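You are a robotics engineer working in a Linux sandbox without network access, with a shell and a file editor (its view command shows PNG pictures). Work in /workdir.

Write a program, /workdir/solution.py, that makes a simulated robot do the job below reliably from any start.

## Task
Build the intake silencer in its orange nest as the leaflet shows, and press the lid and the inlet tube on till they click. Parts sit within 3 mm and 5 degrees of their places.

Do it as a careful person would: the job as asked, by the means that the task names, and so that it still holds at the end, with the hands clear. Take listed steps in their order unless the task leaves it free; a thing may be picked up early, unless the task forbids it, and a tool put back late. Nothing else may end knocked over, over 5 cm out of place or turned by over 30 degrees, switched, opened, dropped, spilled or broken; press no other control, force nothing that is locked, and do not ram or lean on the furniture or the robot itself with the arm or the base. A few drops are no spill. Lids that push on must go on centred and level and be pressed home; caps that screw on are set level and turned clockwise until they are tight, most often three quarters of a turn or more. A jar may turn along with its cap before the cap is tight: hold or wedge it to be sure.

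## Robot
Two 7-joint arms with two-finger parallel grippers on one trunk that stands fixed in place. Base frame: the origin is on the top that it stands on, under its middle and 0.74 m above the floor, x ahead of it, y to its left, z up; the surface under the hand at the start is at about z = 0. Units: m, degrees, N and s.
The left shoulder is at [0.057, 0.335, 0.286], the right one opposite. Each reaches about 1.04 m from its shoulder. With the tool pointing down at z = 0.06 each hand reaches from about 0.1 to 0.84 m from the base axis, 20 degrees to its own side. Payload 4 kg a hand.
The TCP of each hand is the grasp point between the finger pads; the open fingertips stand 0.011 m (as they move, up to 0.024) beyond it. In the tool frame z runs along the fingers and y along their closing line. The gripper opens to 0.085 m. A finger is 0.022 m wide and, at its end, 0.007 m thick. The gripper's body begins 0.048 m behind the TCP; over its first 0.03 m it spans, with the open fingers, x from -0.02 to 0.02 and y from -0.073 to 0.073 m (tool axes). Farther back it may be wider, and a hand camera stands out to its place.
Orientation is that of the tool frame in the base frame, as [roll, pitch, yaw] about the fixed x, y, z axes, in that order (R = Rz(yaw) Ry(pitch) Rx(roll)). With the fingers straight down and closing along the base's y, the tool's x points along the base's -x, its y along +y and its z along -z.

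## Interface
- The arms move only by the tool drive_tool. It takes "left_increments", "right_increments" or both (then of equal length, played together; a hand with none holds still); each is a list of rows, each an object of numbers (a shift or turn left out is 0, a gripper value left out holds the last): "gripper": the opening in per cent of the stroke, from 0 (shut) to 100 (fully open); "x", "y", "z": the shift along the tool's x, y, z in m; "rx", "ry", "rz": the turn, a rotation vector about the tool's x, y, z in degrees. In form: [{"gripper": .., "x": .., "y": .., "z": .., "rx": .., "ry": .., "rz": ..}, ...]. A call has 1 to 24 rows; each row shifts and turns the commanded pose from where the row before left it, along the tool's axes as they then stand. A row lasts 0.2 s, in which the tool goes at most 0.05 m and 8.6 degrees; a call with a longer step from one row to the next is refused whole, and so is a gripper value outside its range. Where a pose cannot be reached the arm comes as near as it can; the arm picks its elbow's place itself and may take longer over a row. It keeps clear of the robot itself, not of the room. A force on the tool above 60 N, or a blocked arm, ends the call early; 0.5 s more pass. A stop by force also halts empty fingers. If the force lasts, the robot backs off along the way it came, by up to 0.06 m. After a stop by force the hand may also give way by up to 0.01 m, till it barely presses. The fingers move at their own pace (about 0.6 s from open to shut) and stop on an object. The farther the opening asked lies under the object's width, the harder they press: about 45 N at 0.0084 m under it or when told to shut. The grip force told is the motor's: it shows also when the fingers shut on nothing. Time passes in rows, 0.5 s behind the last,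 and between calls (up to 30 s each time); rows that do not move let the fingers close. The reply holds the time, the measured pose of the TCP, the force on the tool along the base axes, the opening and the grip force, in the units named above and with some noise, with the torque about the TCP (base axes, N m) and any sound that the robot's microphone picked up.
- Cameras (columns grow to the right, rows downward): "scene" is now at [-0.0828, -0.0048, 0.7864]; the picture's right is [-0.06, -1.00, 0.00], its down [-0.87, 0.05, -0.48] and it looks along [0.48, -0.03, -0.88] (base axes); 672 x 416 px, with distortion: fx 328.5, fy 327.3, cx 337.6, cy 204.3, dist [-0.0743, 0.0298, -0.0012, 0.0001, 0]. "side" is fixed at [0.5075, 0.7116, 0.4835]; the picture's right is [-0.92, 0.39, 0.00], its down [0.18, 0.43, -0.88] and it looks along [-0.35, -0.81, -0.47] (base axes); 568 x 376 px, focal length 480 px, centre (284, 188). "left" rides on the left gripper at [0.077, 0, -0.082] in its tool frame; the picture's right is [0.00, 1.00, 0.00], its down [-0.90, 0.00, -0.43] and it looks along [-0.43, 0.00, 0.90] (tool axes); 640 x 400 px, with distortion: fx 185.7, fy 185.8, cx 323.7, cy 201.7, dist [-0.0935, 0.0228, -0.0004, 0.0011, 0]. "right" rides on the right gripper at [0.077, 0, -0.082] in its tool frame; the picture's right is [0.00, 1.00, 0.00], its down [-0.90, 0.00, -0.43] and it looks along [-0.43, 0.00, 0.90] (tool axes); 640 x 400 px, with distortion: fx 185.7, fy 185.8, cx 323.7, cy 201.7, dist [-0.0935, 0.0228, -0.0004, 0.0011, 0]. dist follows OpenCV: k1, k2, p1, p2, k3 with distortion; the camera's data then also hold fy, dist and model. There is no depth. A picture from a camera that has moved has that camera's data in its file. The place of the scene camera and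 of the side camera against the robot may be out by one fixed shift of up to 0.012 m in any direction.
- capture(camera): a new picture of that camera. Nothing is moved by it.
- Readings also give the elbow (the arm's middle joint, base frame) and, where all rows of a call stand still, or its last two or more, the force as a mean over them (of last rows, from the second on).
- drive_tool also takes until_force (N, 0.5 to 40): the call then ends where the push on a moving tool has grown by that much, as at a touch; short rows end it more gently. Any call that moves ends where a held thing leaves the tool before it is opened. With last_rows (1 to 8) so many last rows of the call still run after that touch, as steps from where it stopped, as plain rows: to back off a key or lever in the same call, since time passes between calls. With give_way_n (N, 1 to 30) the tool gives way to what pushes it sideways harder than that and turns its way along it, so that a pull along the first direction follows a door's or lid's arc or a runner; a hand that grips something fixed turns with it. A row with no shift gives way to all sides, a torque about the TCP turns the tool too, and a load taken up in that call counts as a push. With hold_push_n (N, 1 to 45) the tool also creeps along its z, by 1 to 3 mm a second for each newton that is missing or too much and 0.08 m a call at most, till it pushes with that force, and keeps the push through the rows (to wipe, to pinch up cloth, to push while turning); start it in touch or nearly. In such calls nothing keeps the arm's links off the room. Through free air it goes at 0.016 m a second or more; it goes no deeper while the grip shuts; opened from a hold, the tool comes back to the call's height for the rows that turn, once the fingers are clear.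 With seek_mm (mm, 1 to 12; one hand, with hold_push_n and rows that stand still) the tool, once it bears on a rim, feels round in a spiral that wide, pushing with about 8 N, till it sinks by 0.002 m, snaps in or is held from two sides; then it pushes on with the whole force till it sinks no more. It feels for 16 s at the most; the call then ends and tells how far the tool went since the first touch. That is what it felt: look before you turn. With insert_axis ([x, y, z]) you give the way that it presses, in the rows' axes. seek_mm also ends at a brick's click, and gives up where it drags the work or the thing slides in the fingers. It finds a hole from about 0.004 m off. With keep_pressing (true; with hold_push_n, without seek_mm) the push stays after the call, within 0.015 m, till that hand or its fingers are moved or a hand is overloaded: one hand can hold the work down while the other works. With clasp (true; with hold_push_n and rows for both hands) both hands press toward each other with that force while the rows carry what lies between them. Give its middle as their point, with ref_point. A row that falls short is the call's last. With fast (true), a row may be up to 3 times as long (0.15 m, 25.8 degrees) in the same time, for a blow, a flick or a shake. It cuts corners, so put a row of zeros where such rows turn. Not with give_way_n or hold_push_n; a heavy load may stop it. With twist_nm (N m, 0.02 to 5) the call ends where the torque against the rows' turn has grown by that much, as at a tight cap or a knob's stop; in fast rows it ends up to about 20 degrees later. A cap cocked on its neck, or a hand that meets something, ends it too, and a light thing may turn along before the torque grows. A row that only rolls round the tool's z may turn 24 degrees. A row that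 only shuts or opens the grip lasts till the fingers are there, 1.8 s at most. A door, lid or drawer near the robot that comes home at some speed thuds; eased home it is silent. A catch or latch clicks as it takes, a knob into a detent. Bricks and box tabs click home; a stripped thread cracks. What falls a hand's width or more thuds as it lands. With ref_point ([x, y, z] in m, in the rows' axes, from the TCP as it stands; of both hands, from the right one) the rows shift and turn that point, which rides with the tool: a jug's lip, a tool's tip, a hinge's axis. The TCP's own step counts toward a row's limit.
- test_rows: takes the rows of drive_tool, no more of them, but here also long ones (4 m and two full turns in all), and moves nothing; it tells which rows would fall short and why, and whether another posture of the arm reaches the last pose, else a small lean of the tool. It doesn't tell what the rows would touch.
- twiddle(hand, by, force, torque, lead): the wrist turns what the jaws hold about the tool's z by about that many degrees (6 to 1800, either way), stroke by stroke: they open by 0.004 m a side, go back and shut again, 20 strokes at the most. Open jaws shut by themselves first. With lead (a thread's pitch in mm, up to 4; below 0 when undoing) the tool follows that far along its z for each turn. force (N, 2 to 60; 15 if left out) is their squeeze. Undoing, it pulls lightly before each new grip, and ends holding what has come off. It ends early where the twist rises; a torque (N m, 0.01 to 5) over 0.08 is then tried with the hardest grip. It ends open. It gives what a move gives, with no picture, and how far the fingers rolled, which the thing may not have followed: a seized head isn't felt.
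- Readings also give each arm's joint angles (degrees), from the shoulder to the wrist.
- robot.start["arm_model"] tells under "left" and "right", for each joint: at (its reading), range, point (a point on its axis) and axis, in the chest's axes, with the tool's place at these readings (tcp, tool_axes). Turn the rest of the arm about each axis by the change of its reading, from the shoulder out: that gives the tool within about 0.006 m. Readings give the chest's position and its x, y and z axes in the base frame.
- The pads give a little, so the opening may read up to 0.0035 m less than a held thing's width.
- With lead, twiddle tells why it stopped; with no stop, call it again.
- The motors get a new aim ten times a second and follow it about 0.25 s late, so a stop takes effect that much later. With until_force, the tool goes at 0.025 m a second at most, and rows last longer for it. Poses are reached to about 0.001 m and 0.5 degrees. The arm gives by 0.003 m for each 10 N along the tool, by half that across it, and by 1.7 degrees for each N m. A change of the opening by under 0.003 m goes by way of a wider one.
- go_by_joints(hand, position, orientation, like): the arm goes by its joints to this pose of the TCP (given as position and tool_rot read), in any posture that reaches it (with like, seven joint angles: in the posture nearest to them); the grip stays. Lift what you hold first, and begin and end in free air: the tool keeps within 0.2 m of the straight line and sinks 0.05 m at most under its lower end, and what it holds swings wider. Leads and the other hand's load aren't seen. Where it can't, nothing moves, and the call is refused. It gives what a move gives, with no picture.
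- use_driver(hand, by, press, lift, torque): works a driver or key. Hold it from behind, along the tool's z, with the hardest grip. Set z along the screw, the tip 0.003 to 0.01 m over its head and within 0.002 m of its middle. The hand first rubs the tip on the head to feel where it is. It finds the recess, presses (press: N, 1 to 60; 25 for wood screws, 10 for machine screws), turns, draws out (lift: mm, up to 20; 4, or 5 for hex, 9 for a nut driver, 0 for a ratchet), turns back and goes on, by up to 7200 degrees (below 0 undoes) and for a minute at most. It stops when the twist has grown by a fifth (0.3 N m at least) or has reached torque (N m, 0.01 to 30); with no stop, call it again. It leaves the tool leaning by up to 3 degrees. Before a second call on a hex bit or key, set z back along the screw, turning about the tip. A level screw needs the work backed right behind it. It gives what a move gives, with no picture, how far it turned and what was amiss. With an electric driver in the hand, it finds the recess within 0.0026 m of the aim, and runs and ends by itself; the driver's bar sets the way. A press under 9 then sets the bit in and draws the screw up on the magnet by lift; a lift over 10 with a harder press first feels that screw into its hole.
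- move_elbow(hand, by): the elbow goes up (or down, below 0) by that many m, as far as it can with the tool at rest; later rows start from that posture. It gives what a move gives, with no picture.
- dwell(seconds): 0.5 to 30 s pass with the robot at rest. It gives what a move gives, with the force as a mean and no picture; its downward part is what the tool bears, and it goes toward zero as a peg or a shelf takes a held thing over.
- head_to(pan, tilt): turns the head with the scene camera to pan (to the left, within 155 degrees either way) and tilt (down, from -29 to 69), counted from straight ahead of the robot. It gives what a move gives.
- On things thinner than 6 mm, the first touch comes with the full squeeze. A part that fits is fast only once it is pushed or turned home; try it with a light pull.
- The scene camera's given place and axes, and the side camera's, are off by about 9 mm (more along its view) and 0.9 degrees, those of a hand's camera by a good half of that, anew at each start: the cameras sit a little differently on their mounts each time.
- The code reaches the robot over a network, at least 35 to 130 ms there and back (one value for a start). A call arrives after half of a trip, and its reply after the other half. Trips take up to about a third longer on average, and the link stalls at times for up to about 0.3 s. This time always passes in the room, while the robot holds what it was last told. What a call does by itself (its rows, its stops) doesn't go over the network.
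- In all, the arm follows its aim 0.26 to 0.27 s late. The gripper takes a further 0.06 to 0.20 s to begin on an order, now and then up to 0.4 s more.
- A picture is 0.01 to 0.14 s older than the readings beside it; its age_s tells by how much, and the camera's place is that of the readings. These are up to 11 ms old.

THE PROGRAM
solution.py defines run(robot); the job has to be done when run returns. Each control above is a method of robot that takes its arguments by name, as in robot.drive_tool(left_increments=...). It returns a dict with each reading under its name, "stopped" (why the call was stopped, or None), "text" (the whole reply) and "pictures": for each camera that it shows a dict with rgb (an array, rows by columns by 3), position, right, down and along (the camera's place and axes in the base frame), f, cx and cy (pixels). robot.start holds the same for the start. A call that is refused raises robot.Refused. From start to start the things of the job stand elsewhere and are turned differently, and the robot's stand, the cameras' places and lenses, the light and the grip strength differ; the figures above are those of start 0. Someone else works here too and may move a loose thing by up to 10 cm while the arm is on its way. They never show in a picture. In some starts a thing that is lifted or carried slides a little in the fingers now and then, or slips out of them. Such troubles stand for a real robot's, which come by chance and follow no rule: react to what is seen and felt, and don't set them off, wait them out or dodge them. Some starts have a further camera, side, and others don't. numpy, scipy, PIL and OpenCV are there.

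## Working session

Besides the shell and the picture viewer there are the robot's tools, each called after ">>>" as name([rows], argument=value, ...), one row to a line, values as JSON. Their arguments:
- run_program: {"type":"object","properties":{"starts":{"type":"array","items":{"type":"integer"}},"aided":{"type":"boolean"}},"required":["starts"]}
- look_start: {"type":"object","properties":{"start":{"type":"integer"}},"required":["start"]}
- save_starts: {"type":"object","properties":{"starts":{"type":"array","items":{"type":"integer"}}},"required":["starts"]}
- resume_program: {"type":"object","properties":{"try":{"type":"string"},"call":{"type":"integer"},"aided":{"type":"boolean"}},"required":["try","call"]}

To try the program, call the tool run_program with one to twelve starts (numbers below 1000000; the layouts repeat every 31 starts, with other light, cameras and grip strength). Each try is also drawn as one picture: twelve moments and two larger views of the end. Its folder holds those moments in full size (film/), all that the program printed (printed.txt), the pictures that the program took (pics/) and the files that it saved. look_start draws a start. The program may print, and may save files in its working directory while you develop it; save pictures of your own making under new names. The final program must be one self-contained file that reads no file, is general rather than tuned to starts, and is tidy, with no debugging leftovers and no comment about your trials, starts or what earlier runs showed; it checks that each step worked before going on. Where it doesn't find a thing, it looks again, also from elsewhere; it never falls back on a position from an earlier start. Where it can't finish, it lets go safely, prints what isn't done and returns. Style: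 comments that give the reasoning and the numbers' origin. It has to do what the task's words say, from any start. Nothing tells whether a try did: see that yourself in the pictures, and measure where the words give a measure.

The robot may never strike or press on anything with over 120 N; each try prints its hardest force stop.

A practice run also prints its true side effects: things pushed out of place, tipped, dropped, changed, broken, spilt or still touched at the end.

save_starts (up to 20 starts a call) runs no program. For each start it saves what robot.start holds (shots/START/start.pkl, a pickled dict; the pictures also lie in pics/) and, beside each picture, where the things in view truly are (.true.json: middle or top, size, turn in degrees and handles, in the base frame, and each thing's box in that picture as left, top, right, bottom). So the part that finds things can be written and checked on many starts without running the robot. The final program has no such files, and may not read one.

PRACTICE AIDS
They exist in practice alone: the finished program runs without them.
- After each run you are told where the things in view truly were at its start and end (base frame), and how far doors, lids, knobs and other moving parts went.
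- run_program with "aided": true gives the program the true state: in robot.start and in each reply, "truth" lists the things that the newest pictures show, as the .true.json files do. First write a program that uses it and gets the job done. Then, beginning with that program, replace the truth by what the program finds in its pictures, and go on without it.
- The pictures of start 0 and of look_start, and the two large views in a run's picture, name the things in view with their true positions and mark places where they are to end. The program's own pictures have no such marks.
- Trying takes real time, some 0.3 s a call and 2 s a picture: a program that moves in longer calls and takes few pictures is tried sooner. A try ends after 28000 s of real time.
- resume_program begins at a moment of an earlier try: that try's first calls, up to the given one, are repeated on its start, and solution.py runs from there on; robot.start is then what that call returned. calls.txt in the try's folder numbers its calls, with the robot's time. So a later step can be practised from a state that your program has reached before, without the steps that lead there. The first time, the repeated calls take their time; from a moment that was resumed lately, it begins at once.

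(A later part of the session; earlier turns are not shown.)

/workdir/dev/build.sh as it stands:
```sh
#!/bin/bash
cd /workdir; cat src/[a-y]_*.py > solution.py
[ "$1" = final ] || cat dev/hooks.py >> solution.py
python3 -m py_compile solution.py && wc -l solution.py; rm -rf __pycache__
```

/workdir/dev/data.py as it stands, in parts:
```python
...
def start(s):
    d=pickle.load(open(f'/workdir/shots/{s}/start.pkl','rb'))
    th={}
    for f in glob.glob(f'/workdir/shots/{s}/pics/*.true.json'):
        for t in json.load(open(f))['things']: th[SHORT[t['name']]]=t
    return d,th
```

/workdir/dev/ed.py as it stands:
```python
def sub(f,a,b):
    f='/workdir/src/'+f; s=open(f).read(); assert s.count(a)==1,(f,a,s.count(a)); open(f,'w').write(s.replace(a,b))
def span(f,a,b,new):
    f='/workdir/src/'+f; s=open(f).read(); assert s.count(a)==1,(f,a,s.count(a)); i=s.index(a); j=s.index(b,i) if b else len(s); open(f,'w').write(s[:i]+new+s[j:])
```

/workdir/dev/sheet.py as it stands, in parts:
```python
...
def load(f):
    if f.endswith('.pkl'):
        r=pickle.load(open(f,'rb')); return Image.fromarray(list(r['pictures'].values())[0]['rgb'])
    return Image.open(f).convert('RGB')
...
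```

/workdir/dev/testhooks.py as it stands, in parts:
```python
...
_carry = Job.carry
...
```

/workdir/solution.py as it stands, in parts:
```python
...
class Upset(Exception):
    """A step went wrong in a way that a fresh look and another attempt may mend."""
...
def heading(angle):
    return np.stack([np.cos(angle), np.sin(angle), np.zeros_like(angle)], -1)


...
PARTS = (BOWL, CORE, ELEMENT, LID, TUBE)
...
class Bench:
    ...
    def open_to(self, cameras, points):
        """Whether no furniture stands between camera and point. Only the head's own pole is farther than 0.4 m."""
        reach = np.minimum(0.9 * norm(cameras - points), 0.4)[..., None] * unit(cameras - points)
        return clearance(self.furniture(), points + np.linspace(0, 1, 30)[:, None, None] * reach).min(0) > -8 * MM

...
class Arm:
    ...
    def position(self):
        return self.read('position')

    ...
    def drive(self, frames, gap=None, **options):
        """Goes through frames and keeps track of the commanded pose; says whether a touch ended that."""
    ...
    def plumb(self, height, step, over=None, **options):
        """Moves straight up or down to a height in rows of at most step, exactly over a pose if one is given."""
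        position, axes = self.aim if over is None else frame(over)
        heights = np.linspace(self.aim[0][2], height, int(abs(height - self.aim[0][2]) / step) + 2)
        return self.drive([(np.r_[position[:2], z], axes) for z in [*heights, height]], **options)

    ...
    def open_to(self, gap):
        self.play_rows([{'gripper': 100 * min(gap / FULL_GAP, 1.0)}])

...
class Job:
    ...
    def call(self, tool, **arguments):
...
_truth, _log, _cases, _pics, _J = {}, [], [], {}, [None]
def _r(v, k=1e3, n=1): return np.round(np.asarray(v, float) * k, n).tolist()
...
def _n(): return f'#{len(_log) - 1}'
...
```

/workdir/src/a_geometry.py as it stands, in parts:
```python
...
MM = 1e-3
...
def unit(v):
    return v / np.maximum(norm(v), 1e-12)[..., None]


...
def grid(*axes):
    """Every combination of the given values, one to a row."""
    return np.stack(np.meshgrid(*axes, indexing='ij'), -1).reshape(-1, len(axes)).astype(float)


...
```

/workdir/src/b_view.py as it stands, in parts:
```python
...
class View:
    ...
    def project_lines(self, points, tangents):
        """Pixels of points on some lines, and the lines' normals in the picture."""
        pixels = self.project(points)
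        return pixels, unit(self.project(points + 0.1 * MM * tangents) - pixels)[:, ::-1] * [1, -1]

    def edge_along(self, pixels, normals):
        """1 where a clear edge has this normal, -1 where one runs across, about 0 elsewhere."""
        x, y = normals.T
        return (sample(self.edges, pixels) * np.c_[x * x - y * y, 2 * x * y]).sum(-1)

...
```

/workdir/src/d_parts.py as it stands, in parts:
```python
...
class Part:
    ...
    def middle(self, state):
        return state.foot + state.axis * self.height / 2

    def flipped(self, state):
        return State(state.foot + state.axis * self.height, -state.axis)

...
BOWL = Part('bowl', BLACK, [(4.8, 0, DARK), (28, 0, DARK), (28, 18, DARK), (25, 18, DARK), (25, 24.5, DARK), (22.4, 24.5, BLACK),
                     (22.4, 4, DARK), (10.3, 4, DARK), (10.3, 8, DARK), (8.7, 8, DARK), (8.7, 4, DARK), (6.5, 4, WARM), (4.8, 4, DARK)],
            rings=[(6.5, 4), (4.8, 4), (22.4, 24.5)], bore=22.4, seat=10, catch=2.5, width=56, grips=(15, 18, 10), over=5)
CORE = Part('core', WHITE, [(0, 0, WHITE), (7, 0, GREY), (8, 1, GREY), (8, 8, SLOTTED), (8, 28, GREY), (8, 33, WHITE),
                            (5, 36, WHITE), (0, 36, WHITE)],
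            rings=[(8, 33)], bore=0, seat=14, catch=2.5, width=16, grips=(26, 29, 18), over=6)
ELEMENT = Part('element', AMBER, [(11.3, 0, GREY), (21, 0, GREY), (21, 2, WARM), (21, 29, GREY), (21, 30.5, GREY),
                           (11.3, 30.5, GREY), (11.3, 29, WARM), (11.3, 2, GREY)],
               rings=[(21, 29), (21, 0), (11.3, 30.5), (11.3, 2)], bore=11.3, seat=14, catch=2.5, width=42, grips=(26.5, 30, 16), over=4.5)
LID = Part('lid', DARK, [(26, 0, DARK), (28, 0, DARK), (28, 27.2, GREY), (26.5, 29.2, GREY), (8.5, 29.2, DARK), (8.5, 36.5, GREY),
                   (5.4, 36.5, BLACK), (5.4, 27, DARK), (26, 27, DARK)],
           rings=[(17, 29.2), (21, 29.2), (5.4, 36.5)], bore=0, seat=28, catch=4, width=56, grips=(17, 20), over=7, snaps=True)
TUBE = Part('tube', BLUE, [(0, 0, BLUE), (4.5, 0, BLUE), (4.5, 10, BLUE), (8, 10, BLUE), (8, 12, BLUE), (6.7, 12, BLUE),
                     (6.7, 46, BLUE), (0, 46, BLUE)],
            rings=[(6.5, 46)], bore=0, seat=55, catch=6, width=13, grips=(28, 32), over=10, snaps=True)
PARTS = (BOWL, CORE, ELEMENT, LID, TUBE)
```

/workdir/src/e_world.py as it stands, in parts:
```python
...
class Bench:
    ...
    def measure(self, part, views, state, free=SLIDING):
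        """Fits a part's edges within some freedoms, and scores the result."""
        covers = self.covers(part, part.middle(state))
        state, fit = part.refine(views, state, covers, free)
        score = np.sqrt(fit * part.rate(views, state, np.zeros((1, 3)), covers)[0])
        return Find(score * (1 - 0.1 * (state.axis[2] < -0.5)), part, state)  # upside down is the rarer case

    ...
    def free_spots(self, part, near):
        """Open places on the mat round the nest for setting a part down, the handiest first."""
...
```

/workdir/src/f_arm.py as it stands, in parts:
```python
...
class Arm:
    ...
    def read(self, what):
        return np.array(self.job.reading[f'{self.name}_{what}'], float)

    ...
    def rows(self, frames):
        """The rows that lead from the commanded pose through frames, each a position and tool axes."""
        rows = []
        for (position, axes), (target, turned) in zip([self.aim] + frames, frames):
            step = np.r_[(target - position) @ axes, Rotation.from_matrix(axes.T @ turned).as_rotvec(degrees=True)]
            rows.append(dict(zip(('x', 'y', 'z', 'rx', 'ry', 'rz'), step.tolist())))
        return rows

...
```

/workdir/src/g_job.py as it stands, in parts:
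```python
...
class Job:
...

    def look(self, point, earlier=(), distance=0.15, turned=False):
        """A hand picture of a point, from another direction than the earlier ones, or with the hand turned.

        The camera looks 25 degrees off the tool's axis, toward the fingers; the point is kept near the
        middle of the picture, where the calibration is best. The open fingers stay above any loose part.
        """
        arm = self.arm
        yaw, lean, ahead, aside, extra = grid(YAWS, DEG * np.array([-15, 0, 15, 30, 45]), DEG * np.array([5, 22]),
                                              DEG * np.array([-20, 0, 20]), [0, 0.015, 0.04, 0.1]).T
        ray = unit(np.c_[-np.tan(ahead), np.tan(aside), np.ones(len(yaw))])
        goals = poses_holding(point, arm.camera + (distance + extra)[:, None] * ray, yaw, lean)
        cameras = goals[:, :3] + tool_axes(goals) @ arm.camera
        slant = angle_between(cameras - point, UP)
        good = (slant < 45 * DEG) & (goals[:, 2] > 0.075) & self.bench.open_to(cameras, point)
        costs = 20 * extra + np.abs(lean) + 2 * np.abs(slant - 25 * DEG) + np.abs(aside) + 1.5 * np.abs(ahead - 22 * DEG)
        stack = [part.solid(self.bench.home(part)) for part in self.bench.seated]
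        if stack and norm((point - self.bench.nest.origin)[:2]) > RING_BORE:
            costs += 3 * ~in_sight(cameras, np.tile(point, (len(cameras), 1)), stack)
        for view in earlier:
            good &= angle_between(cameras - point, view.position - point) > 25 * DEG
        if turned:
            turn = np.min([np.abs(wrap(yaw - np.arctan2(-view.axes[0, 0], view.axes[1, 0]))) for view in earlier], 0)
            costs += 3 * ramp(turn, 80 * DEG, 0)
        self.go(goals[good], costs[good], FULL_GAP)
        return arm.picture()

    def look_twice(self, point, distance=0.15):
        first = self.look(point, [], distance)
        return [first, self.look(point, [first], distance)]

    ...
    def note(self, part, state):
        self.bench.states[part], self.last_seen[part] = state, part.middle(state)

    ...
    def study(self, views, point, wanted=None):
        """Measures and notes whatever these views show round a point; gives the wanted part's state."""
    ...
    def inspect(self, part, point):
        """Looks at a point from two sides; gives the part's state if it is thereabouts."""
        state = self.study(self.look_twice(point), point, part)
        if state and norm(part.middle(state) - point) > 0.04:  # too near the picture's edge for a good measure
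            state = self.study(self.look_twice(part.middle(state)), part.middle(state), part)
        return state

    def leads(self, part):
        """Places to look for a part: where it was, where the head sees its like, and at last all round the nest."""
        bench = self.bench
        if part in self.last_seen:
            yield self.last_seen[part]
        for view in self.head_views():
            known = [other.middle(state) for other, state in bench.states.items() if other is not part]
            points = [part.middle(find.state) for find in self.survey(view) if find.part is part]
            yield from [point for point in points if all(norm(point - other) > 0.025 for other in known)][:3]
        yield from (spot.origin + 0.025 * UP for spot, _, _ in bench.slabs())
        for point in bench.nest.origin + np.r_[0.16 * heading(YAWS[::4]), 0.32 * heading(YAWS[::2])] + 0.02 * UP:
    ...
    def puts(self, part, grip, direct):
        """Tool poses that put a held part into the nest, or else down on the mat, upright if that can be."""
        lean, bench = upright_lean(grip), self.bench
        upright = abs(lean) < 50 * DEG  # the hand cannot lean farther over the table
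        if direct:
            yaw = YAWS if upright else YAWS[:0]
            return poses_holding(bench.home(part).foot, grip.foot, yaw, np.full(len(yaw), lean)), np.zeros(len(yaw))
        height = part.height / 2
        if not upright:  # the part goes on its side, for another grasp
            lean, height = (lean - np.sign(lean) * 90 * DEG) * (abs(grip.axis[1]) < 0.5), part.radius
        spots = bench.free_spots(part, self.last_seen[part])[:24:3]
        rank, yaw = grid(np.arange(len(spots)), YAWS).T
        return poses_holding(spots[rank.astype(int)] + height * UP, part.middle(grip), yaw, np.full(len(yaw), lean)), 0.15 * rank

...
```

View /tmp/a.png

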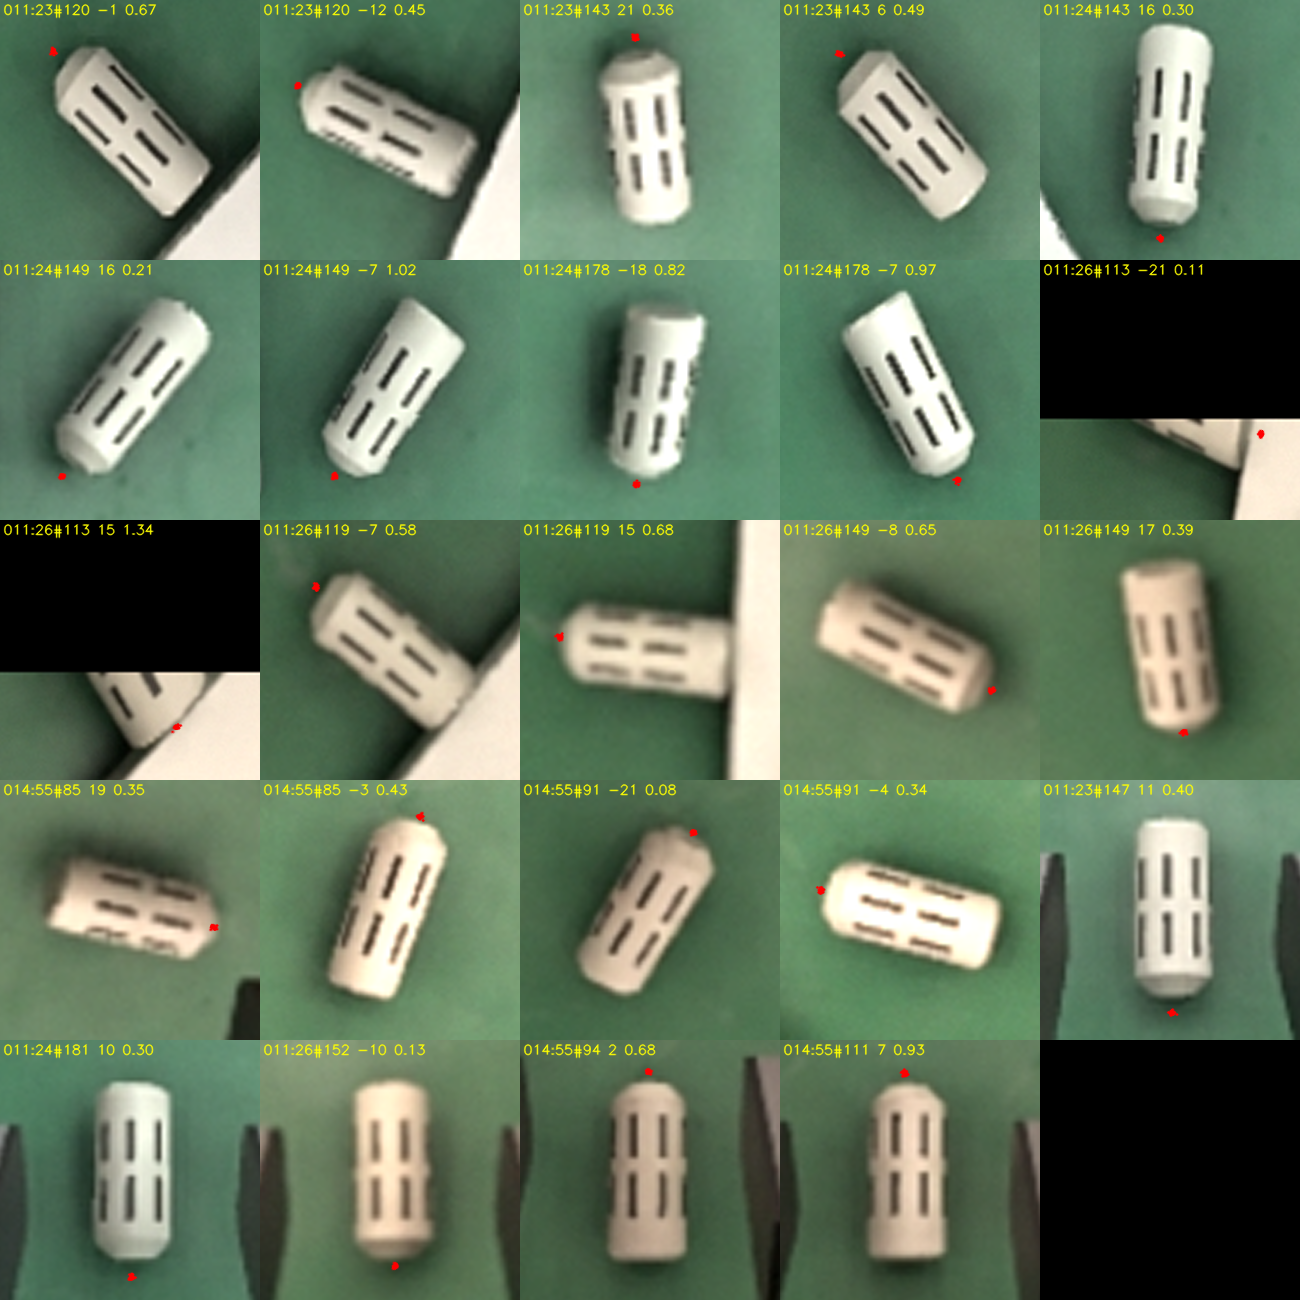

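```bash
cd /workdir; cat > /tmp/e1.py <<'E'
exec(open('/workdir/dev/ed.py').read())
sub('g_job.py',"spots = bench.free_spots(part, self.last_seen[part])[:24:3]","spots = bench.free_spots(part, self.last_seen.get(part, bench.nest.origin))[:24:3]")
sub('g_job.py','''    def look(self, point, earlier=(), distance=0.15, turned=False):
        """A hand picture of a point, from another direction than the earlier ones, or with the hand turned.

''','''    def look(self, point, earlier=(), distance=0.15, turned=False, square_to=np.zeros(3)):
        """A hand picture of a point from a new direction; on request with the hand turned, or square to an axis.

''')
sub('g_job.py','''        stack = [part.solid''','''        costs += 10 * np.abs(unit(cameras - point) @ square_to)
        stack = [part.solid''')
sub('g_job.py','''            state = self.study(self.look_twice(part.middle(state)), part.middle(state), part)
        return state
''','''            state = self.study(self.look_twice(part.middle(state)), part.middle(state), part)
        return self.sort_ends(state) if state and part is CORE and state.axis[2] < 0.7 else state

    def sort_ends(self, state):
        """Tells the top of a fallen core from its foot. It would go in either way up, so this must not be guessed."""
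        views = []
        while len(views) < 3 and abs(sum(chamfer_vote(view, state) for view in views)) < 0.5:
            views.append(self.look(CORE.middle(state), views[-1:], 0.14, square_to=state.axis))
        if sum(chamfer_vote(view, state) for view in views) < 0:
            state = CORE.flipped(state)
        self.note(CORE, self.bench.measure(CORE, views, state).state)
        return self.bench.states[CORE]
''')
sub('d_parts.py','''PARTS = (BOWL, CORE, ELEMENT, LID, TUBE)
''','''PARTS = (BOWL, CORE, ELEMENT, LID, TUBE)


def chamfer_vote(view, state):
    """About 0.5 if a view square to the core shows its 3 mm chamfer at the top, and -0.5 if at the foot.

    Each of the four corners is searched for a slanting edge 6 mm long, so a small error of place does no harm.
    """
    across, vote = unit(np.cross(state.axis, view.position - CORE.middle(state))), 0.0
    shifts = grid(*[np.arange(-2.5, 2.6, 0.5)] * 2)[:, None]
    for end, side in itertools.product((1, -1), repeat=2):
        slant = unit(end * state.axis - side * across)
        corner = CORE.middle(state) + (16.5 * end * state.axis + 6.5 * side * across) * MM
        pixels, normals = view.project_lines(corner + np.linspace(-2.2, 2.2, 7)[:, None] * MM * slant, slant)
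        vote += end * view.edge_along(pixels + shifts, normals).mean(1).max()
    return vote
''')
sub('d_parts.py','a slanting edge 6 mm long','a slanting edge 4 mm long')
E
python3 /tmp/e1.py
cat > /tmp/slips.py <<'E'
import pickle,glob,numpy as np
for f in sorted(glob.glob('/workdir/runs/*/log.pkl')):
    log=pickle.load(open(f,'rb')); shut=None
    for i,(n,a,r) in enumerate(log):
        if n!='drive_tool': continue
        h='left' if 'left_increments' in a else 'right'; rows=a[h+'_increments']
        if len(rows)==1 and rows[0].get('gripper')==0: shut=(i,r['time'],np.array(r[h+'_position']),r[h+'_finger_gap'])
        if r['stopped'] and 'left the tool' in r['stopped'] and shut:
            print(f.split('/')[-2],i-shut[0],'gap',shut[3],'dt',round(r['time']-shut[1],1),'moved',np.round((r[h+'_position']-shut[2])*1e3),len(rows),r['stopped'][:20])
E
python3 /tmp/slips.py; grep -h " grip " runs/01[234]*/printed.txt | awk '$7!="0.0"' | cut -c1-100
```

```text
011_start23 3 gap 0.0559 dt 3.1 moved [ -26. -105.   27.] 15 stopped in row 10 (l
011_start26 3 gap 0.0164 dt 3.0 moved [ 8. 54. 15.] 11 stopped in row 8 (le
013_start12 2 gap 0.0559 dt 2.6 moved [-36.  45.  61.] 18 stopped in row 10 (r
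013_start13 2 gap 0.0555 dt 3.0 moved [ 78. -49.  61.] 18 stopped in row 11 (l
013_start8 2 gap 0.0562 dt 3.7 moved [135.  75.  60.] 18 stopped in row 15 (l
014_start55 2 gap 0.0159 dt 3.8 moved [-11. 132.  39.] 18 stopped in row 16 (l
#68 grip bowl gap 55.5 slide -4.3 true [-0.2, -0.3, -3.3] 1
#51 grip bowl gap 55.5 slide -5.3 true [-0.5, 0.1, -4.3] 0
#131 grip element gap 41.7 slide -2.2 true [0.5, -0.7, 0.8] 0
#82 grip core gap 15.6 slide -2.2 true [0.1, -0.3, 0.8] 0
```

```bash
cd /workdir; cat dev/testhooks.py; cat > dev/drophooks.py <<'E'


# forced drops over the nest (test only)
_rng = [None]; _dropped = set(); _carry = Job.carry
def _c(s, direct):
    goal = _carry(s, direct); part = s.load.part
    if _rng[0] is None:
        _rng[0] = np.random.default_rng(int(s.robot.start['pictures']['scene']['rgb'].sum()))
        _dropped.update(_rng[0].permutation(len(PARTS))[:2].tolist())
    if direct and PARTS.index(part) not in _dropped:
        _dropped.add(PARTS.index(part)); r = _rng[0].uniform(2 * MM, 24 * MM); a = _rng[0].uniform(0, 7)
        s.arm.drive([(s.arm.aim[0] + r * heading(np.array(a)), s.arm.aim[1])] * 2)
        s.arm.open_to(s.load.width + 0.02); s.call('dwell', seconds=1.0); s.arm.plumb(s.arm.position[2] + 0.02, 0.01); s.arm.open_to(0)
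        s.robot.capture(camera='scene'); t = _truth.get(part.name)
        print(_n(), 'DROPPED', part.name, 'off', _r(r), 'now', _r(t['centre'] - s.bench.nest.origin, n=0), 'tilt', t['tilt'])
        raise Upset('forced drop')
    return goal
Job.carry = _c
E
dev/build.sh; cat dev/drophooks.py >> solution.py
```

```text
# forced errors, to exercise the fallbacks
_rng = np.random.default_rng()
_carry = Job.carry
def _c(s, direct):
    g = _carry(s, direct).copy()
    if direct:
        d = 2.0 * MM * heading(np.array(_rng.uniform(0, 6.28))); g[:3] += d; print('FORCED offset', _r(d))
    return g
Job.carry = _c
_press = Job.press_in
def _p(s):
    if s.load.part is LID and s.excess() < s.load.part.catch: print('FORCED no press'); return
    if s.load.part is TUBE and s.excess() < 9 * MM and not s.clicked: print('FORCED no press'); TUBE.catch = 9 * MM; return
    _press(s)
Job.press_in = _p
1719 solution.py
```

>>> run_program(starts=[33,54,5,6,10,15,18,19,20,21,22,27], aided=true)

```text
start 33: the program ran to its end; ended at 641 s after 227 calls; force stops 0; side effects: none; picture: runs/015_start33/film.png
truly, at the start (base frame, m): silencer bowl middle [0.832, 0.107, 0.013], turned -77.0 degrees; slotted core middle [0.661, 0.003, 0.018], turned -25.0 degrees; pleated element middle [0.577, -0.072, 0.016], turned -74.0 degrees; silencer lid middle [0.718, -0.008, 0.019], turned 90.0 degrees; inlet tube middle [0.334, 0.092, 0.023], turned -149.0 degrees; leaflet middle [0.597, -0.274, 0.133], turned -177.0 degrees; white peg board middle [0.36, -0.02, 0.009], turned -180.0 degrees
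truly, at the end (base frame, m): silencer bowl middle [0.55, 0.03, 0.023], turned -77.0 degrees; slotted core middle [0.549, 0.03, 0.027], turned -10.0 degrees; pleated element middle [0.577, -0.072, 0.016], turned -74.0 degrees; silencer lid middle [0.718, -0.008, 0.019], turned 90.0 degrees; inlet tube middle [0.334, 0.092, 0.023], turned -149.0 degrees; leaflet middle [0.597, -0.274, 0.133], turned -177.0 degrees; white peg board middle [0.36, -0.02, 0.009], turned -180.0 degrees
 | core at [549.0, 29.0, 27.0] tilt 90 err [0.1, -0.7, -0.3] t90 s0.56
#222 identify core [549.0, 29.0, 27.0] | element at [577.0, -73.0, 15.0] tilt 0 err [-0.1, -0.5, -0.8] t0 s0.82; core at [549.0, 29.0, 27.0] tilt 91 err [0.1, -0.7, -0.1] t90 s0.57
trouble: no grasp for the core
stopped: the core would not go in
not done: core, element, lid, tube
END calls 227 pictures 60 cpu 321 sim [640.7]
                                                                                                                                                                                                                                                                                                                                                                                                                                                                                                                                                                                                                                                                                                                                                                                                                                                                                                                                                                                                                                                                                                                                                                                                                                                                                                                                                                                                                                                                                                                                                                        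                                                                                                                                                                                                                                                                                                                                                                                                                                                                                                                                                                                                            .

start 54: the program ran to its end; ended at 810 s after 456 calls; force stops 0; side effects: none; picture: runs/015_start54/film.png
truly, at the start (base frame, m): silencer bowl middle [0.328, 0.218, 0.013], turned -180.0 degrees; slotted core middle [0.397, -0.101, 0.008], turned 121.0 degrees; pleated element middle [0.185, 0.011, 0.016], turned -92.0 degrees; silencer lid middle [0.162, 0.227, 0.019], turned 114.0 degrees; inlet tube middle [0.424, 0.051, 0.023], turned -31.0 degrees; white peg board middle [0.345, -0.119, 0.009], turned -59.0 degrees; leaflet middle [0.616, 0.156, 0.133], turned -96.0 degrees
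truly, at the end (base frame, m): silencer bowl middle [0.32, 0.05, 0.023], turned -149.0 degrees; slotted core middle [0.498, -0.127, 0.008], turned 180.0 degrees; pleated element middle [0.185, 0.011, 0.016], turned -92.0 degrees; silencer lid middle [0.162, 0.227, 0.019], turned 114.0 degrees; inlet tube middle [0.424, 0.051, 0.023], turned -31.0 degrees; leaflet middle [0.616, 0.156, 0.133], turned -96.0 degrees; white peg board middle [0.345, -0.119, 0.009], turned -59.0 degrees
ilt 90 err [0.1, 0.1, 0.0] t90 s0.65
#445 PICK left core at [497.0, -127.0, 8.0] tilt 90 err [0.0, 0.4, 0.0] t90 yaw/lean [270.0, 0.0] RELAY 20.0
#447 hover s0.77 [0.1, -0.1, 0.0]
   #452 t801.4 ('until_force', 3) [497.8, -118.2, 27.0] excess -6.1 F [-0.5, 1.1, -0.5] gap 16.1 touch
stopped: the core would not go in
not done: core, element, lid, tube
END calls 456 pictures 95 cpu 210 sim [809.6]
                                                                                                                                                                                                                                                                                                                                                                                                                                                                                                                                                                                                                                                                                                                                                                                                                                                                                                                                                                                                                                                                                                                                                                                                                                                                                                                                                                                                                                                                                                                                                                        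                                                                                                                                                                                                                                                                                                                                                                                                                                                                                                                                                                                                            .

start 5: the program ran to its end; ended at 711 s after 392 calls; force stops 0; side effects: none; picture: runs/015_start5/film.png
truly, at the start (base frame, m): silencer bowl middle [0.219, 0.356, 0.013], turned -160.0 degrees; slotted core middle [0.458, -0.144, 0.018], turned -56.0 degrees; pleated element middle [0.329, 0.26, 0.016], turned 85.0 degrees; silencer lid middle [0.193, -0.041, 0.019], turned 30.0 degrees; inlet tube middle [0.227, 0.041, 0.023], turned 10.0 degrees; leaflet middle [0.6, 0.019, 0.133], turned -85.0 degrees; white peg board middle [0.37, -0.09, 0.009], turned -90.0 degrees
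truly, at the end (base frame, m): silencer bowl middle [0.321, 0.1, 0.023], turned -162.0 degrees; slotted core middle [0.32, 0.1, 0.032], turned -58.0 degrees; pleated element middle [0.32, 0.1, 0.03], turned 85.0 degrees; silencer lid middle [0.238, 0.046, 0.019], turned -127.0 degrees; inlet tube middle [0.043, 0.246, 0.008], turned 35.0 degrees; white peg board middle [0.37, -0.09, 0.009], turned -90.0 degrees
2: the arm would meet the robot's body; short by 0.018 m an
#364 identify lid [1.0, 100.0, 20.0] | 
#374 identify lid [161.0, -177.0, 20.0] | 
#383 identify lid [321.0, -220.0, 20.0] | 
#390 identify lid [481.0, -177.0, 20.0] | lid at [401.0, -129.0, 28.0] tilt 90 err [162.9, -175.4, 9.0] t176 s0.25
stopped: the lid was not found
not done: lid, tube
END calls 392 pictures 97 cpu 190 sim [711.1]
                                                                                                                                                                                                                                                                                                                                                                                                                                                                                                                                                                                                                                                                                                                                                                                                                                                                                                                                                                                                                                                                                                                                                                                                                                                                                                                                                                                                                                                                                                                                                                                                                                               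                                                                                                                                                                                                                                                                                                                                                                                                                                                                                                                                     .

start 6: the program ran to its end; ended at 450 s after 278 calls; force stops 0; side effects: none; picture: runs/015_start6/film.png
truly, at the start (base frame, m): silencer bowl middle [0.19, 0.173, 0.013], turned 114.0 degrees; slotted core middle [0.144, 0.018, 0.018], turned -48.0 degrees; pleated element middle [0.251, 0.301, 0.016], turned -65.0 degrees; silencer lid middle [0.378, 0.149, 0.019], turned -163.0 degrees; inlet tube middle [0.127, -0.05, 0.023], turned -79.0 degrees; blue elements bin middle [0.58, 0.67, 0.045], turned -88.0 degrees; leaflet middle [0.597, 0.069, 0.133], turned -88.0 degrees; white peg board middle [0.32, -0.14, 0.009], turned -90.0 degrees
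truly, at the end (base frame, m): silencer bowl middle [0.269, 0.05, 0.023], turned 113.0 degrees; slotted core middle [0.269, 0.05, 0.032], turned -62.0 degrees; pleated element middle [0.272, 0.051, 0.041], turned -70.0 degrees; silencer lid middle [0.378, 0.149, 0.019], turned -163.0 degrees; inlet tube middle [0.127, -0.05, 0.023], turned -79.0 degrees; white peg board middle [0.32, -0.14, 0.009], turned -90.0 degrees
right hand would fall short: row 12 (row 12: the arm would meet the robot's body; short by 0.009 m a
#253 identify element [-7.0, -109.0, 20.0] | 
#260 identify element [110.0, -227.0, 20.0] | 
#267 identify element [270.0, -269.0, 20.0] | 
#276 identify element [430.0, -227.0, 20.0] | 
stopped: the element was not found
not done: element, lid, tube
END calls 278 pictures 68 cpu 112 sim [449.5]
                                                                                                                                                                                                                                                                                                                                                                                                                                                                                                                                                                                                                                                                                                                                                                                                                                                                                                                                                                                                                                                                                                                                                                                                                                                                                                                                                                                                                                                                                                                                                                                                                                       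                                                                                                                                                                                                                                                                                                                                                                                                                                                                                                                                             .

start 10: the program ran to its end; ended at 419 s after 197 calls; force stops 0; side effects: none; picture: runs/015_start10/film.png
truly, at the start (base frame, m): silencer bowl middle [0.42, -0.007, 0.013], turned -29.0 degrees; slotted core middle [0.162, -0.14, 0.018], turned -14.0 degrees; pleated element middle [0.204, -0.034, 0.016], turned -14.0 degrees; silencer lid middle [0.287, -0.234, 0.019], turned 81.0 degrees; inlet tube middle [0.409, -0.178, 0.023], turned -11.0 degrees; leaflet middle [0.594, -0.195, 0.133], turned -96.0 degrees; white peg board middle [0.37, -0.29, 0.009], turned -90.0 degrees
truly, at the end (base frame, m): silencer bowl middle [0.32, -0.101, 0.023], turned -16.0 degrees; slotted core middle [0.315, -0.087, 0.036], turned -24.0 degrees; pleated element middle [0.204, -0.034, 0.016], turned -14.0 degrees; silencer lid middle [0.287, -0.234, 0.019], turned 81.0 degrees; inlet tube middle [0.409, -0.178, 0.023], turned -11.0 degrees; blue elements bin middle [0.63, 0.52, 0.045], turned -88.0 degrees
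rm
trouble: no way for the right arm
trouble: no way for the right arm
trouble: no way for the right arm
trouble: no way for the right arm
stopped: the core would not go in
trouble: no way for the right arm
trouble: no way for the right arm
trouble: no way for the right arm
stopped: the right arm could not make_way
not done: core, element, lid, tube
END calls 197 pictures 48 cpu 227 sim [419.2]
                                                                                                                                                                                                                                                                                                                                                                                                                                                                                                                                                                                                                                                                                                                                                                                                                                                                                                                                                                                                                                                                                                                                                                                                                                                                                                                                                                                                                                                                                                                                                                                                                                                                                                                                                                                                                                                                                                                                                                                                                                                                                  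                                                                                                  .

start 15: the program ran to its end; ended at 410 s after 229 calls; force stops 0; side effects: none; picture: runs/015_start15/film.png
truly, at the start (base frame, m): silencer bowl middle [0.368, 0.307, 0.013], turned -21.0 degrees; slotted core middle [0.41, 0.114, 0.018], turned -29.0 degrees; pleated element middle [0.273, 0.25, 0.016], turned -90.0 degrees; silencer lid middle [0.191, -0.123, 0.019], turned 176.0 degrees; inlet tube middle [0.108, 0.156, 0.023], turned 60.0 degrees; white peg board middle [0.32, -0.09, 0.009], turned -90.0 degrees; leaflet middle [0.579, 0.186, 0.133], turned -91.0 degrees; blue elements bin middle [0.58, 0.72, 0.045], turned -88.0 degrees
truly, at the end (base frame, m): silencer bowl middle [0.269, 0.1, 0.023], turned -20.0 degrees; slotted core middle [0.27, 0.1, 0.032], turned -29.0 degrees; pleated element middle [0.27, 0.1, 0.03], turned -71.0 degrees; silencer lid middle [0.279, 0.096, 0.052], turned -170.0 degrees; inlet tube middle [0.108, 0.156, 0.023], turned 60.0 degrees; white peg board middle [0.32, -0.09, 0.009], turned -90.0 degrees
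e: no way for the left arm
trouble: no way for the left arm
trouble: no way for the left arm
trouble: no way for the left arm
trouble: no way for the left arm
stopped: the lid would not go in
trouble: no way for the left arm
trouble: no way for the left arm
trouble: no way for the left arm
stopped: the left arm could not make_way
not done: lid, tube
END calls 229 pictures 54 cpu 157 sim [410.1]
                                                                                                                                                                                                                                                                                                                                                                                                                                                                                                                                                                                                                                                                                                                                                                                                                                                                                                                                                                                                                                                                                                                                                                                                                                                                                                                                                                                                                                                                                                                                                                                                                                                                                                                                                                                                                                                                                                                                                                                                                                                                                  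                                                                                                  .

start 18: the program ran to its end; ended at 270 s after 124 calls; force stops 0; side effects: none; picture: runs/015_start18/film.png
truly, at the start (base frame, m): silencer bowl middle [0.181, 0.124, 0.013], turned 117.0 degrees; slotted core middle [0.325, 0.144, 0.018], turned -1.0 degrees; pleated element middle [0.478, 0.168, 0.016], turned 124.0 degrees; silencer lid middle [0.451, 0.085, 0.019], turned -75.0 degrees; inlet tube middle [0.488, 0.005, 0.023], turned 55.0 degrees; leaflet middle [0.64, 0.064, 0.133], turned -95.0 degrees; white peg board middle [0.37, -0.14, 0.009], turned -90.0 degrees
truly, at the end (base frame, m): silencer bowl middle [0.32, 0.05, 0.023], turned 117.0 degrees; slotted core middle [0.335, 0.048, 0.037], turned -10.0 degrees; pleated element middle [0.478, 0.168, 0.016], turned 124.0 degrees; silencer lid middle [0.451, 0.085, 0.019], turned -75.0 degrees; inlet tube middle [0.488, 0.005, 0.023], turned 55.0 degrees; white peg board middle [0.37, -0.14, 0.009], turned -90.0 degrees
e left arm
trouble: no way for the left arm
trouble: no way for the left arm
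trouble: no way for the left arm
trouble: no way for the left arm
stopped: the core would not go in
trouble: no way for the left arm
trouble: no way for the left arm
trouble: no way for the left arm
stopped: the left arm could not make_way
not done: core, element, lid, tube
END calls 124 pictures 31 cpu 197 sim [269.7]
                                                                                                                                                                                                                                                                                                                                                                                                                                                                                                                                                                                                                                                                                                                                                                                                                                                                                                                                                                                                                                                                                                                                                                                                                                                                                                                                                                                                                                                                                                                                                                                                                                                                                                                                                                                                                                                                                                                                                                                                                                                                                                                                                               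                     .

start 19: the program ran to its end; ended at 232 s after 113 calls; force stops 0; side effects: none; picture: runs/015_start19/film.png
truly, at the start (base frame, m): silencer bowl middle [0.381, 0.316, 0.013], turned -113.0 degrees; slotted core middle [0.202, -0.032, 0.018], turned -14.0 degrees; pleated element middle [0.231, 0.187, 0.016], turned 139.0 degrees; silencer lid middle [0.446, 0.103, 0.019], turned -20.0 degrees; inlet tube middle [0.486, -0.158, 0.023], turned -58.0 degrees; white peg board middle [0.37, -0.14, 0.009], turned -90.0 degrees; leaflet middle [0.626, 0.12, 0.133], turned -88.0 degrees; blue elements bin middle [0.63, 0.67, 0.045], turned -88.0 degrees
truly, at the end (base frame, m): silencer bowl middle [0.32, 0.051, 0.023], turned -112.0 degrees; slotted core middle [0.313, 0.047, 0.03], turned -35.0 degrees; pleated element middle [0.231, 0.187, 0.016], turned 139.0 degrees; silencer lid middle [0.446, 0.103, 0.019], turned -20.0 degrees; inlet tube middle [0.486, -0.158, 0.023], turned -58.0 degrees; white peg board middle [0.37, -0.14, 0.009], turned -90.0 degrees
e left arm
trouble: no way for the left arm
trouble: no way for the left arm
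trouble: no way for the left arm
trouble: no way for the left arm
stopped: the core would not go in
trouble: no way for the left arm
trouble: no way for the left arm
trouble: no way for the left arm
stopped: the left arm could not make_way
not done: core, element, lid, tube
END calls 113 pictures 27 cpu 153 sim [232.2]
                                                                                                                                                                                                                                                                                                                                                                                                                                                                                                                                                                                                                                                                                                                                                                                                                                                                                                                                                                                                                                                                                                                                                                                                                                                                                                                                                                                                                                                                                                                                                                                                                                                                                                                                                                                                                                                                                                                                                                                                                                                                                                                                                               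                     .

start 20: the program ran to its end; ended at 297 s after 135 calls; force stops 0; side effects: none; picture: runs/015_start20/film.png
truly, at the start (base frame, m): silencer bowl middle [0.243, 0.15, 0.013], turned -147.0 degrees; slotted core middle [0.408, 0.183, 0.018], turned 111.0 degrees; pleated element middle [0.433, -0.073, 0.016], turned -167.0 degrees; silencer lid middle [0.27, -0.135, 0.019], turned -112.0 degrees; inlet tube middle [0.204, -0.219, 0.023], turned 179.0 degrees; leaflet middle [0.603, 0.043, 0.133], turned -99.0 degrees; white peg board middle [0.37, -0.19, 0.009], turned -90.0 degrees
truly, at the end (base frame, m): silencer bowl middle [0.32, 0.0, 0.023], turned -147.0 degrees; slotted core middle [0.326, -0.006, 0.03], turned 85.0 degrees; pleated element middle [0.433, -0.073, 0.016], turned -167.0 degrees; silencer lid middle [0.27, -0.135, 0.019], turned -112.0 degrees; inlet tube middle [0.204, -0.219, 0.023], turned 179.0 degrees; white peg board middle [0.37, -0.19, 0.009], turned -90.0 degrees
e left arm
trouble: no way for the left arm
trouble: no way for the left arm
trouble: no way for the left arm
trouble: no way for the left arm
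stopped: the core would not go in
trouble: no way for the left arm
trouble: no way for the left arm
trouble: no way for the left arm
stopped: the left arm could not make_way
not done: core, element, lid, tube
END calls 135 pictures 33 cpu 199 sim [296.8]
                                                                                                                                                                                                                                                                                                                                                                                                                                                                                                                                                                                                                                                                                                                                                                                                                                                                                                                                                                                                                                                                                                                                                                                                                                                                                                                                                                                                                                                                                                                                                                                                                                                                                                                                                                                                                                                                                                                                                                                                                                                                                                                                                                                    .

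start 21: the program ran to its end; ended at 1091 s after 473 calls; force stops 0; side effects: none; picture: runs/015_start21/film.png
truly, at the start (base frame, m): silencer bowl middle [0.24, 0.029, 0.013], turned 168.0 degrees; slotted core middle [0.256, -0.122, 0.018], turned 58.0 degrees; pleated element middle [0.286, 0.173, 0.016], turned 11.0 degrees; silencer lid middle [0.17, 0.124, 0.019], turned -139.0 degrees; inlet tube middle [0.304, -0.414, 0.023], turned -145.0 degrees; white peg board middle [0.37, -0.24, 0.009], turned -90.0 degrees; leaflet middle [0.622, -0.049, 0.133], turned -93.0 degrees
truly, at the end (base frame, m): silencer bowl middle [0.32, -0.051, 0.023], turned 166.0 degrees; slotted core middle [0.314, -0.056, 0.03], turned 60.0 degrees; pleated element middle [0.286, 0.173, 0.016], turned 11.0 degrees; silencer lid middle [0.17, 0.124, 0.019], turned -139.0 degrees; inlet tube middle [0.304, -0.414, 0.023], turned -145.0 degrees; white peg board middle [0.37, -0.24, 0.009], turned -90.0 degrees
 [320.0, -371.0, 20.0] | tube at [304.0, -415.0, 23.0] tilt 0 err [0.3, -0.9, 0.0] t0 s0.59; core at [392.0, -295.0, 30.0] tilt 180 err [77.9, -238.6, 0.0] t41 s0.32
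#471 identify core [480.0, -328.0, 20.0] | core at [382.0, -284.0, 12.0] tilt 92 err [67.5, -227.9, -18.1] t41 s0.22
stopped: the core was not found
not done: core, element, lid, tube
END calls 473 pictures 125 cpu 467 sim [1091.0]
                                                                                                                                                                                                                                                                                                                                                                                                                                                                                                                                                                                                                                                                                                                                                                                                                                                                                                                                                                                                                                                                                                                                                                                                                                                                                                                                                                                                                                                                                                                                                                                                                                                                                                                                                                                                                                                                                                                                                                                                                                                                                                                                                                                    .

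start 22: the program ran to its end; ended at 466 s after 267 calls; force stops 0; side effects: none; picture: runs/015_start22/film.png
truly, at the start (base frame, m): silencer bowl middle [0.249, 0.096, 0.013], turned 94.0 degrees; slotted core middle [0.178, -0.005, 0.018], turned -134.0 degrees; pleated element middle [0.245, -0.211, 0.016], turned -52.0 degrees; silencer lid middle [0.123, -0.197, 0.019], turned -95.0 degrees; inlet tube middle [0.302, -0.23, 0.023], turned -36.0 degrees; leaflet middle [0.529, 0.073, 0.133], turned -77.0 degrees; white peg board middle [0.37, -0.24, 0.009], turned -90.0 degrees
truly, at the end (base frame, m): silencer bowl middle [0.321, -0.05, 0.023], turned 98.0 degrees; slotted core middle [0.321, -0.05, 0.032], turned -167.0 degrees; pleated element middle [0.321, -0.05, 0.03], turned 132.0 degrees; silencer lid middle [0.321, -0.05, 0.047], turned -95.0 degrees; inlet tube middle [0.321, -0.05, 0.078], turned 125.0 degrees; white peg board middle [0.37, -0.24, 0.009], turned -90.0 degrees; leaflet middle [0.529, 0.073, 0.133], turned -77.0 degrees
_force', 4) [333.2, -37.1, 95.1] excess 1.2 F [-1.3, -0.1, 0.6] gap 12.9 touch heard: snap
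#265 confirm flat tube at [321.0, -49.0, 78.0] tilt 0 err [-0.3, 0.8, 0.0] t0 off home [0.4, 0.5, 0.0] s0.85
#265 confirm free tube at [320.0, -49.0, 77.0] tilt 0 err [-0.5, 0.8, -0.7] t0 off home [0.2, 0.5, -0.7] s0.84
the tube is seated
the silencer is built
END calls 267 pictures 62 cpu 109 sim [466.1]
                                                                                                                                                                                                                                                                                                                                                                                                                                                                                                                                                                                                                                                                                                                                                                                                                                                                                                                                                                                                                                                                                                                                                                                                                                                                                                                                                                                                                                                                                                                                                                                                                                                                                                                                                                                                                                                                                                                                                                                                                                                                                                                                                                             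       .

start 27: the program ran to its end; ended at 797 s after 442 calls; force stops 0; side effects: none; picture: runs/015_start27/film.png
truly, at the start (base frame, m): silencer bowl middle [0.319, 0.378, 0.013], turned -129.0 degrees; slotted core middle [0.386, -0.06, 0.018], turned 177.0 degrees; pleated element middle [0.238, 0.145, 0.016], turned -162.0 degrees; silencer lid middle [0.45, 0.077, 0.019], turned 31.0 degrees; inlet tube middle [0.458, -0.082, 0.023], turned -16.0 degrees; leaflet middle [0.611, 0.09, 0.133], turned -90.0 degrees; white peg board middle [0.37, -0.14, 0.009], turned -90.0 degrees
truly, at the end (base frame, m): silencer bowl middle [0.321, 0.05, 0.023], turned -145.0 degrees; slotted core middle [0.321, 0.05, 0.032], turned -172.0 degrees; pleated element middle [0.32, 0.05, 0.03], turned -172.0 degrees; silencer lid middle [0.2, 0.203, 0.019], turned -29.0 degrees; inlet tube middle [0.458, -0.082, 0.023], turned -16.0 degrees; white peg board middle [0.37, -0.14, 0.009], turned -90.0 degrees
309.0, 28.0] tilt 90 err [-122.6, 106.3, 9.0] t180 s0.27
#417 identify lid [44.0, -109.0, 20.0] | 
#424 identify lid [161.0, -226.0, 20.0] | lid at [87.0, -314.0, 28.0] tilt 90 err [-113.3, -517.4, 9.0] t180 s0.16
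#433 identify lid [321.0, -269.0, 20.0] | 
#440 identify lid [481.0, -226.0, 20.0] | 
stopped: the lid was not found
not done: lid, tube
END calls 442 pictures 107 cpu 204 sim [797.3]
                                                                                                                                                                                                                                                                                                                                                                                                                                                                                                                                                                                                                                                                                                                                                                                                                                                                                                                                                                                                                                                                                                                                                                                                                                                                                                                                                                                                                                                                                                                                                                                                                                                                                                                                                                                                                                                                                                                                                                                                                                                                                                                                                                                    .
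```

```bash
cd /workdir; for d in runs/015_*; do echo "== $d"; grep -E "DROPPED|trouble|stopped|seated" $d/printed.txt | grep -v "forced drop" | cut -c1-90 | uniq -c | head -12 | sed 's/^ *//' ; done
```

```text
== runs/015_start10
1 #58 DROPPED bowl off 14.4 now [-1.0, 1.0, 23.0] tilt 0
1 the bowl is seated
1 #105 DROPPED core off 8.4 now [-5.0, 12.0, 36.0] tilt 20
1 trouble: no grasp for the core
1 trouble: the core is no longer where it was
1 trouble: no way for the right arm
2 trouble: no way for the left arm
1 trouble: no way for the right arm
2 trouble: no way for the left arm
26 trouble: no way for the right arm
1 stopped: the core would not go in
3 trouble: no way for the right arm
== runs/015_start15
1 the bowl is seated
1 the core is seated
1 #105 DROPPED element off 13.7 now [-86.0, -18.0, 16.0] tilt 180
1 the element is seated
1 #157 DROPPED lid off 7.7 now [10.0, -4.0, 52.0] tilt 21
1 trouble: no way for the left arm
1 trouble: no way for the right arm
1 trouble: no way for the left arm
2 trouble: no way for the right arm
33 trouble: no way for the left arm
1 stopped: the lid would not go in
3 trouble: no way for the left arm
== runs/015_start18
1 the bowl is seated
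1 #81 DROPPED core off 6.4 now [15.0, -2.0, 37.0] tilt 20
3 trouble: no way for the right arm
33 trouble: no way for the left arm
1 stopped: the core would not go in
3 trouble: no way for the left arm
1 stopped: the left arm could not make_way
== runs/015_start19
1 the bowl is seated
1 #82 DROPPED core off 9.1 now [-7.0, -3.0, 30.0] tilt 41
33 trouble: no way for the left arm
1 stopped: the core would not go in
3 trouble: no way for the left arm
1 stopped: the left arm could not make_way
== runs/015_start20
1 the bowl is seated
1 #81 DROPPED core off 5.9 now [7.0, -6.0, 30.0] tilt 40
1 trouble: no way for the right arm
1 trouble: no way for the left arm
1 trouble: no way for the right arm
33 trouble: no way for the left arm
1 stopped: the core would not go in
3 trouble: no way for the left arm
1 stopped: the left arm could not make_way
== runs/015_start21
1 the bowl is seated
1 #84 DROPPED core off 5.6 now [-6.0, -6.0, 30.0] tilt 41
1 trouble: no way for the left arm
1 trouble: no way for the right arm
1 trouble: no way for the left arm
1 trouble: no way for the right arm
1 trouble: no grasp for the core
1 trouble: no way for the right arm
1 trouble: no way for the left arm
2 trouble: no way for the right arm
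2 trouble: no way for the left arm
1 trouble: no way for the right arm
== runs/015_start22
1 the bowl is seated
1 #80 DROPPED core off 13.8 now [-18.0, -83.0, 8.0] tilt 90
1 the core is seated
1 #138 DROPPED element off 20.0 now [63.0, -62.0, 21.0] tilt 162
1 the element is seated
1 the lid is seated
1 #216 DROPPED tube off 10.8 now [-11.0, -115.0, 8.0] tilt 92
1 the tube is seated
== runs/015_start27
1 #58 DROPPED bowl off 17.6 now [-17.0, -2.0, 31.0] tilt 0
1 the bowl is seated
1 the core is seated
1 the element is seated
1 #160 DROPPED lid off 17.8 now [92.0, 26.0, 19.0] tilt 180
1 trouble: stopped in row 8 (right hand): the held thing left the tool
1 trouble: no way for the right arm
2 trouble: no way for the left arm
1 stopped: the lid was not found
== runs/015_start33
1 the bowl is seated
1 #82 DROPPED core off 22.1 now [-1.0, 1.0, 27.0] tilt 90
10 trouble: no grasp for the core
1 trouble: no way for the left arm
2 trouble: no way for the right arm
1 trouble: no way for the left arm
1 trouble: no grasp for the core
1 stopped: the core would not go in
== runs/015_start5
1 the bowl is seated
1 the core is seated
1 #108 DROPPED element off 21.6 now [-87.0, -9.0, 16.0] tilt 180
1 the element is seated
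1 #160 DROPPED lid off 17.9 now [-83.0, -54.0, 19.0] tilt 176
1 trouble: no way for the left arm
1 trouble: no way for the right arm
1 trouble: no way for the left arm
1 trouble: no way for the right arm
1 stopped: the lid was not found
== runs/015_start54
1 trouble: stopped in row 16 (left hand): the held thing left the tool
1 #108 DROPPED bowl off 23.8 now [10.0, -21.0, 31.0] tilt 0
1 trouble: the bowl stopped short of its seat
1 the bowl is seated
1 stopped: the core would not go in
== runs/015_start6
1 #56 DROPPED bowl off 7.4 now [0.0, -1.0, 23.0] tilt 0
1 the bowl is seated
1 the core is seated
1 #134 DROPPED element off 7.0 now [2.0, 0.0, 41.0] tilt 22
1 stopped: the element was not found
```

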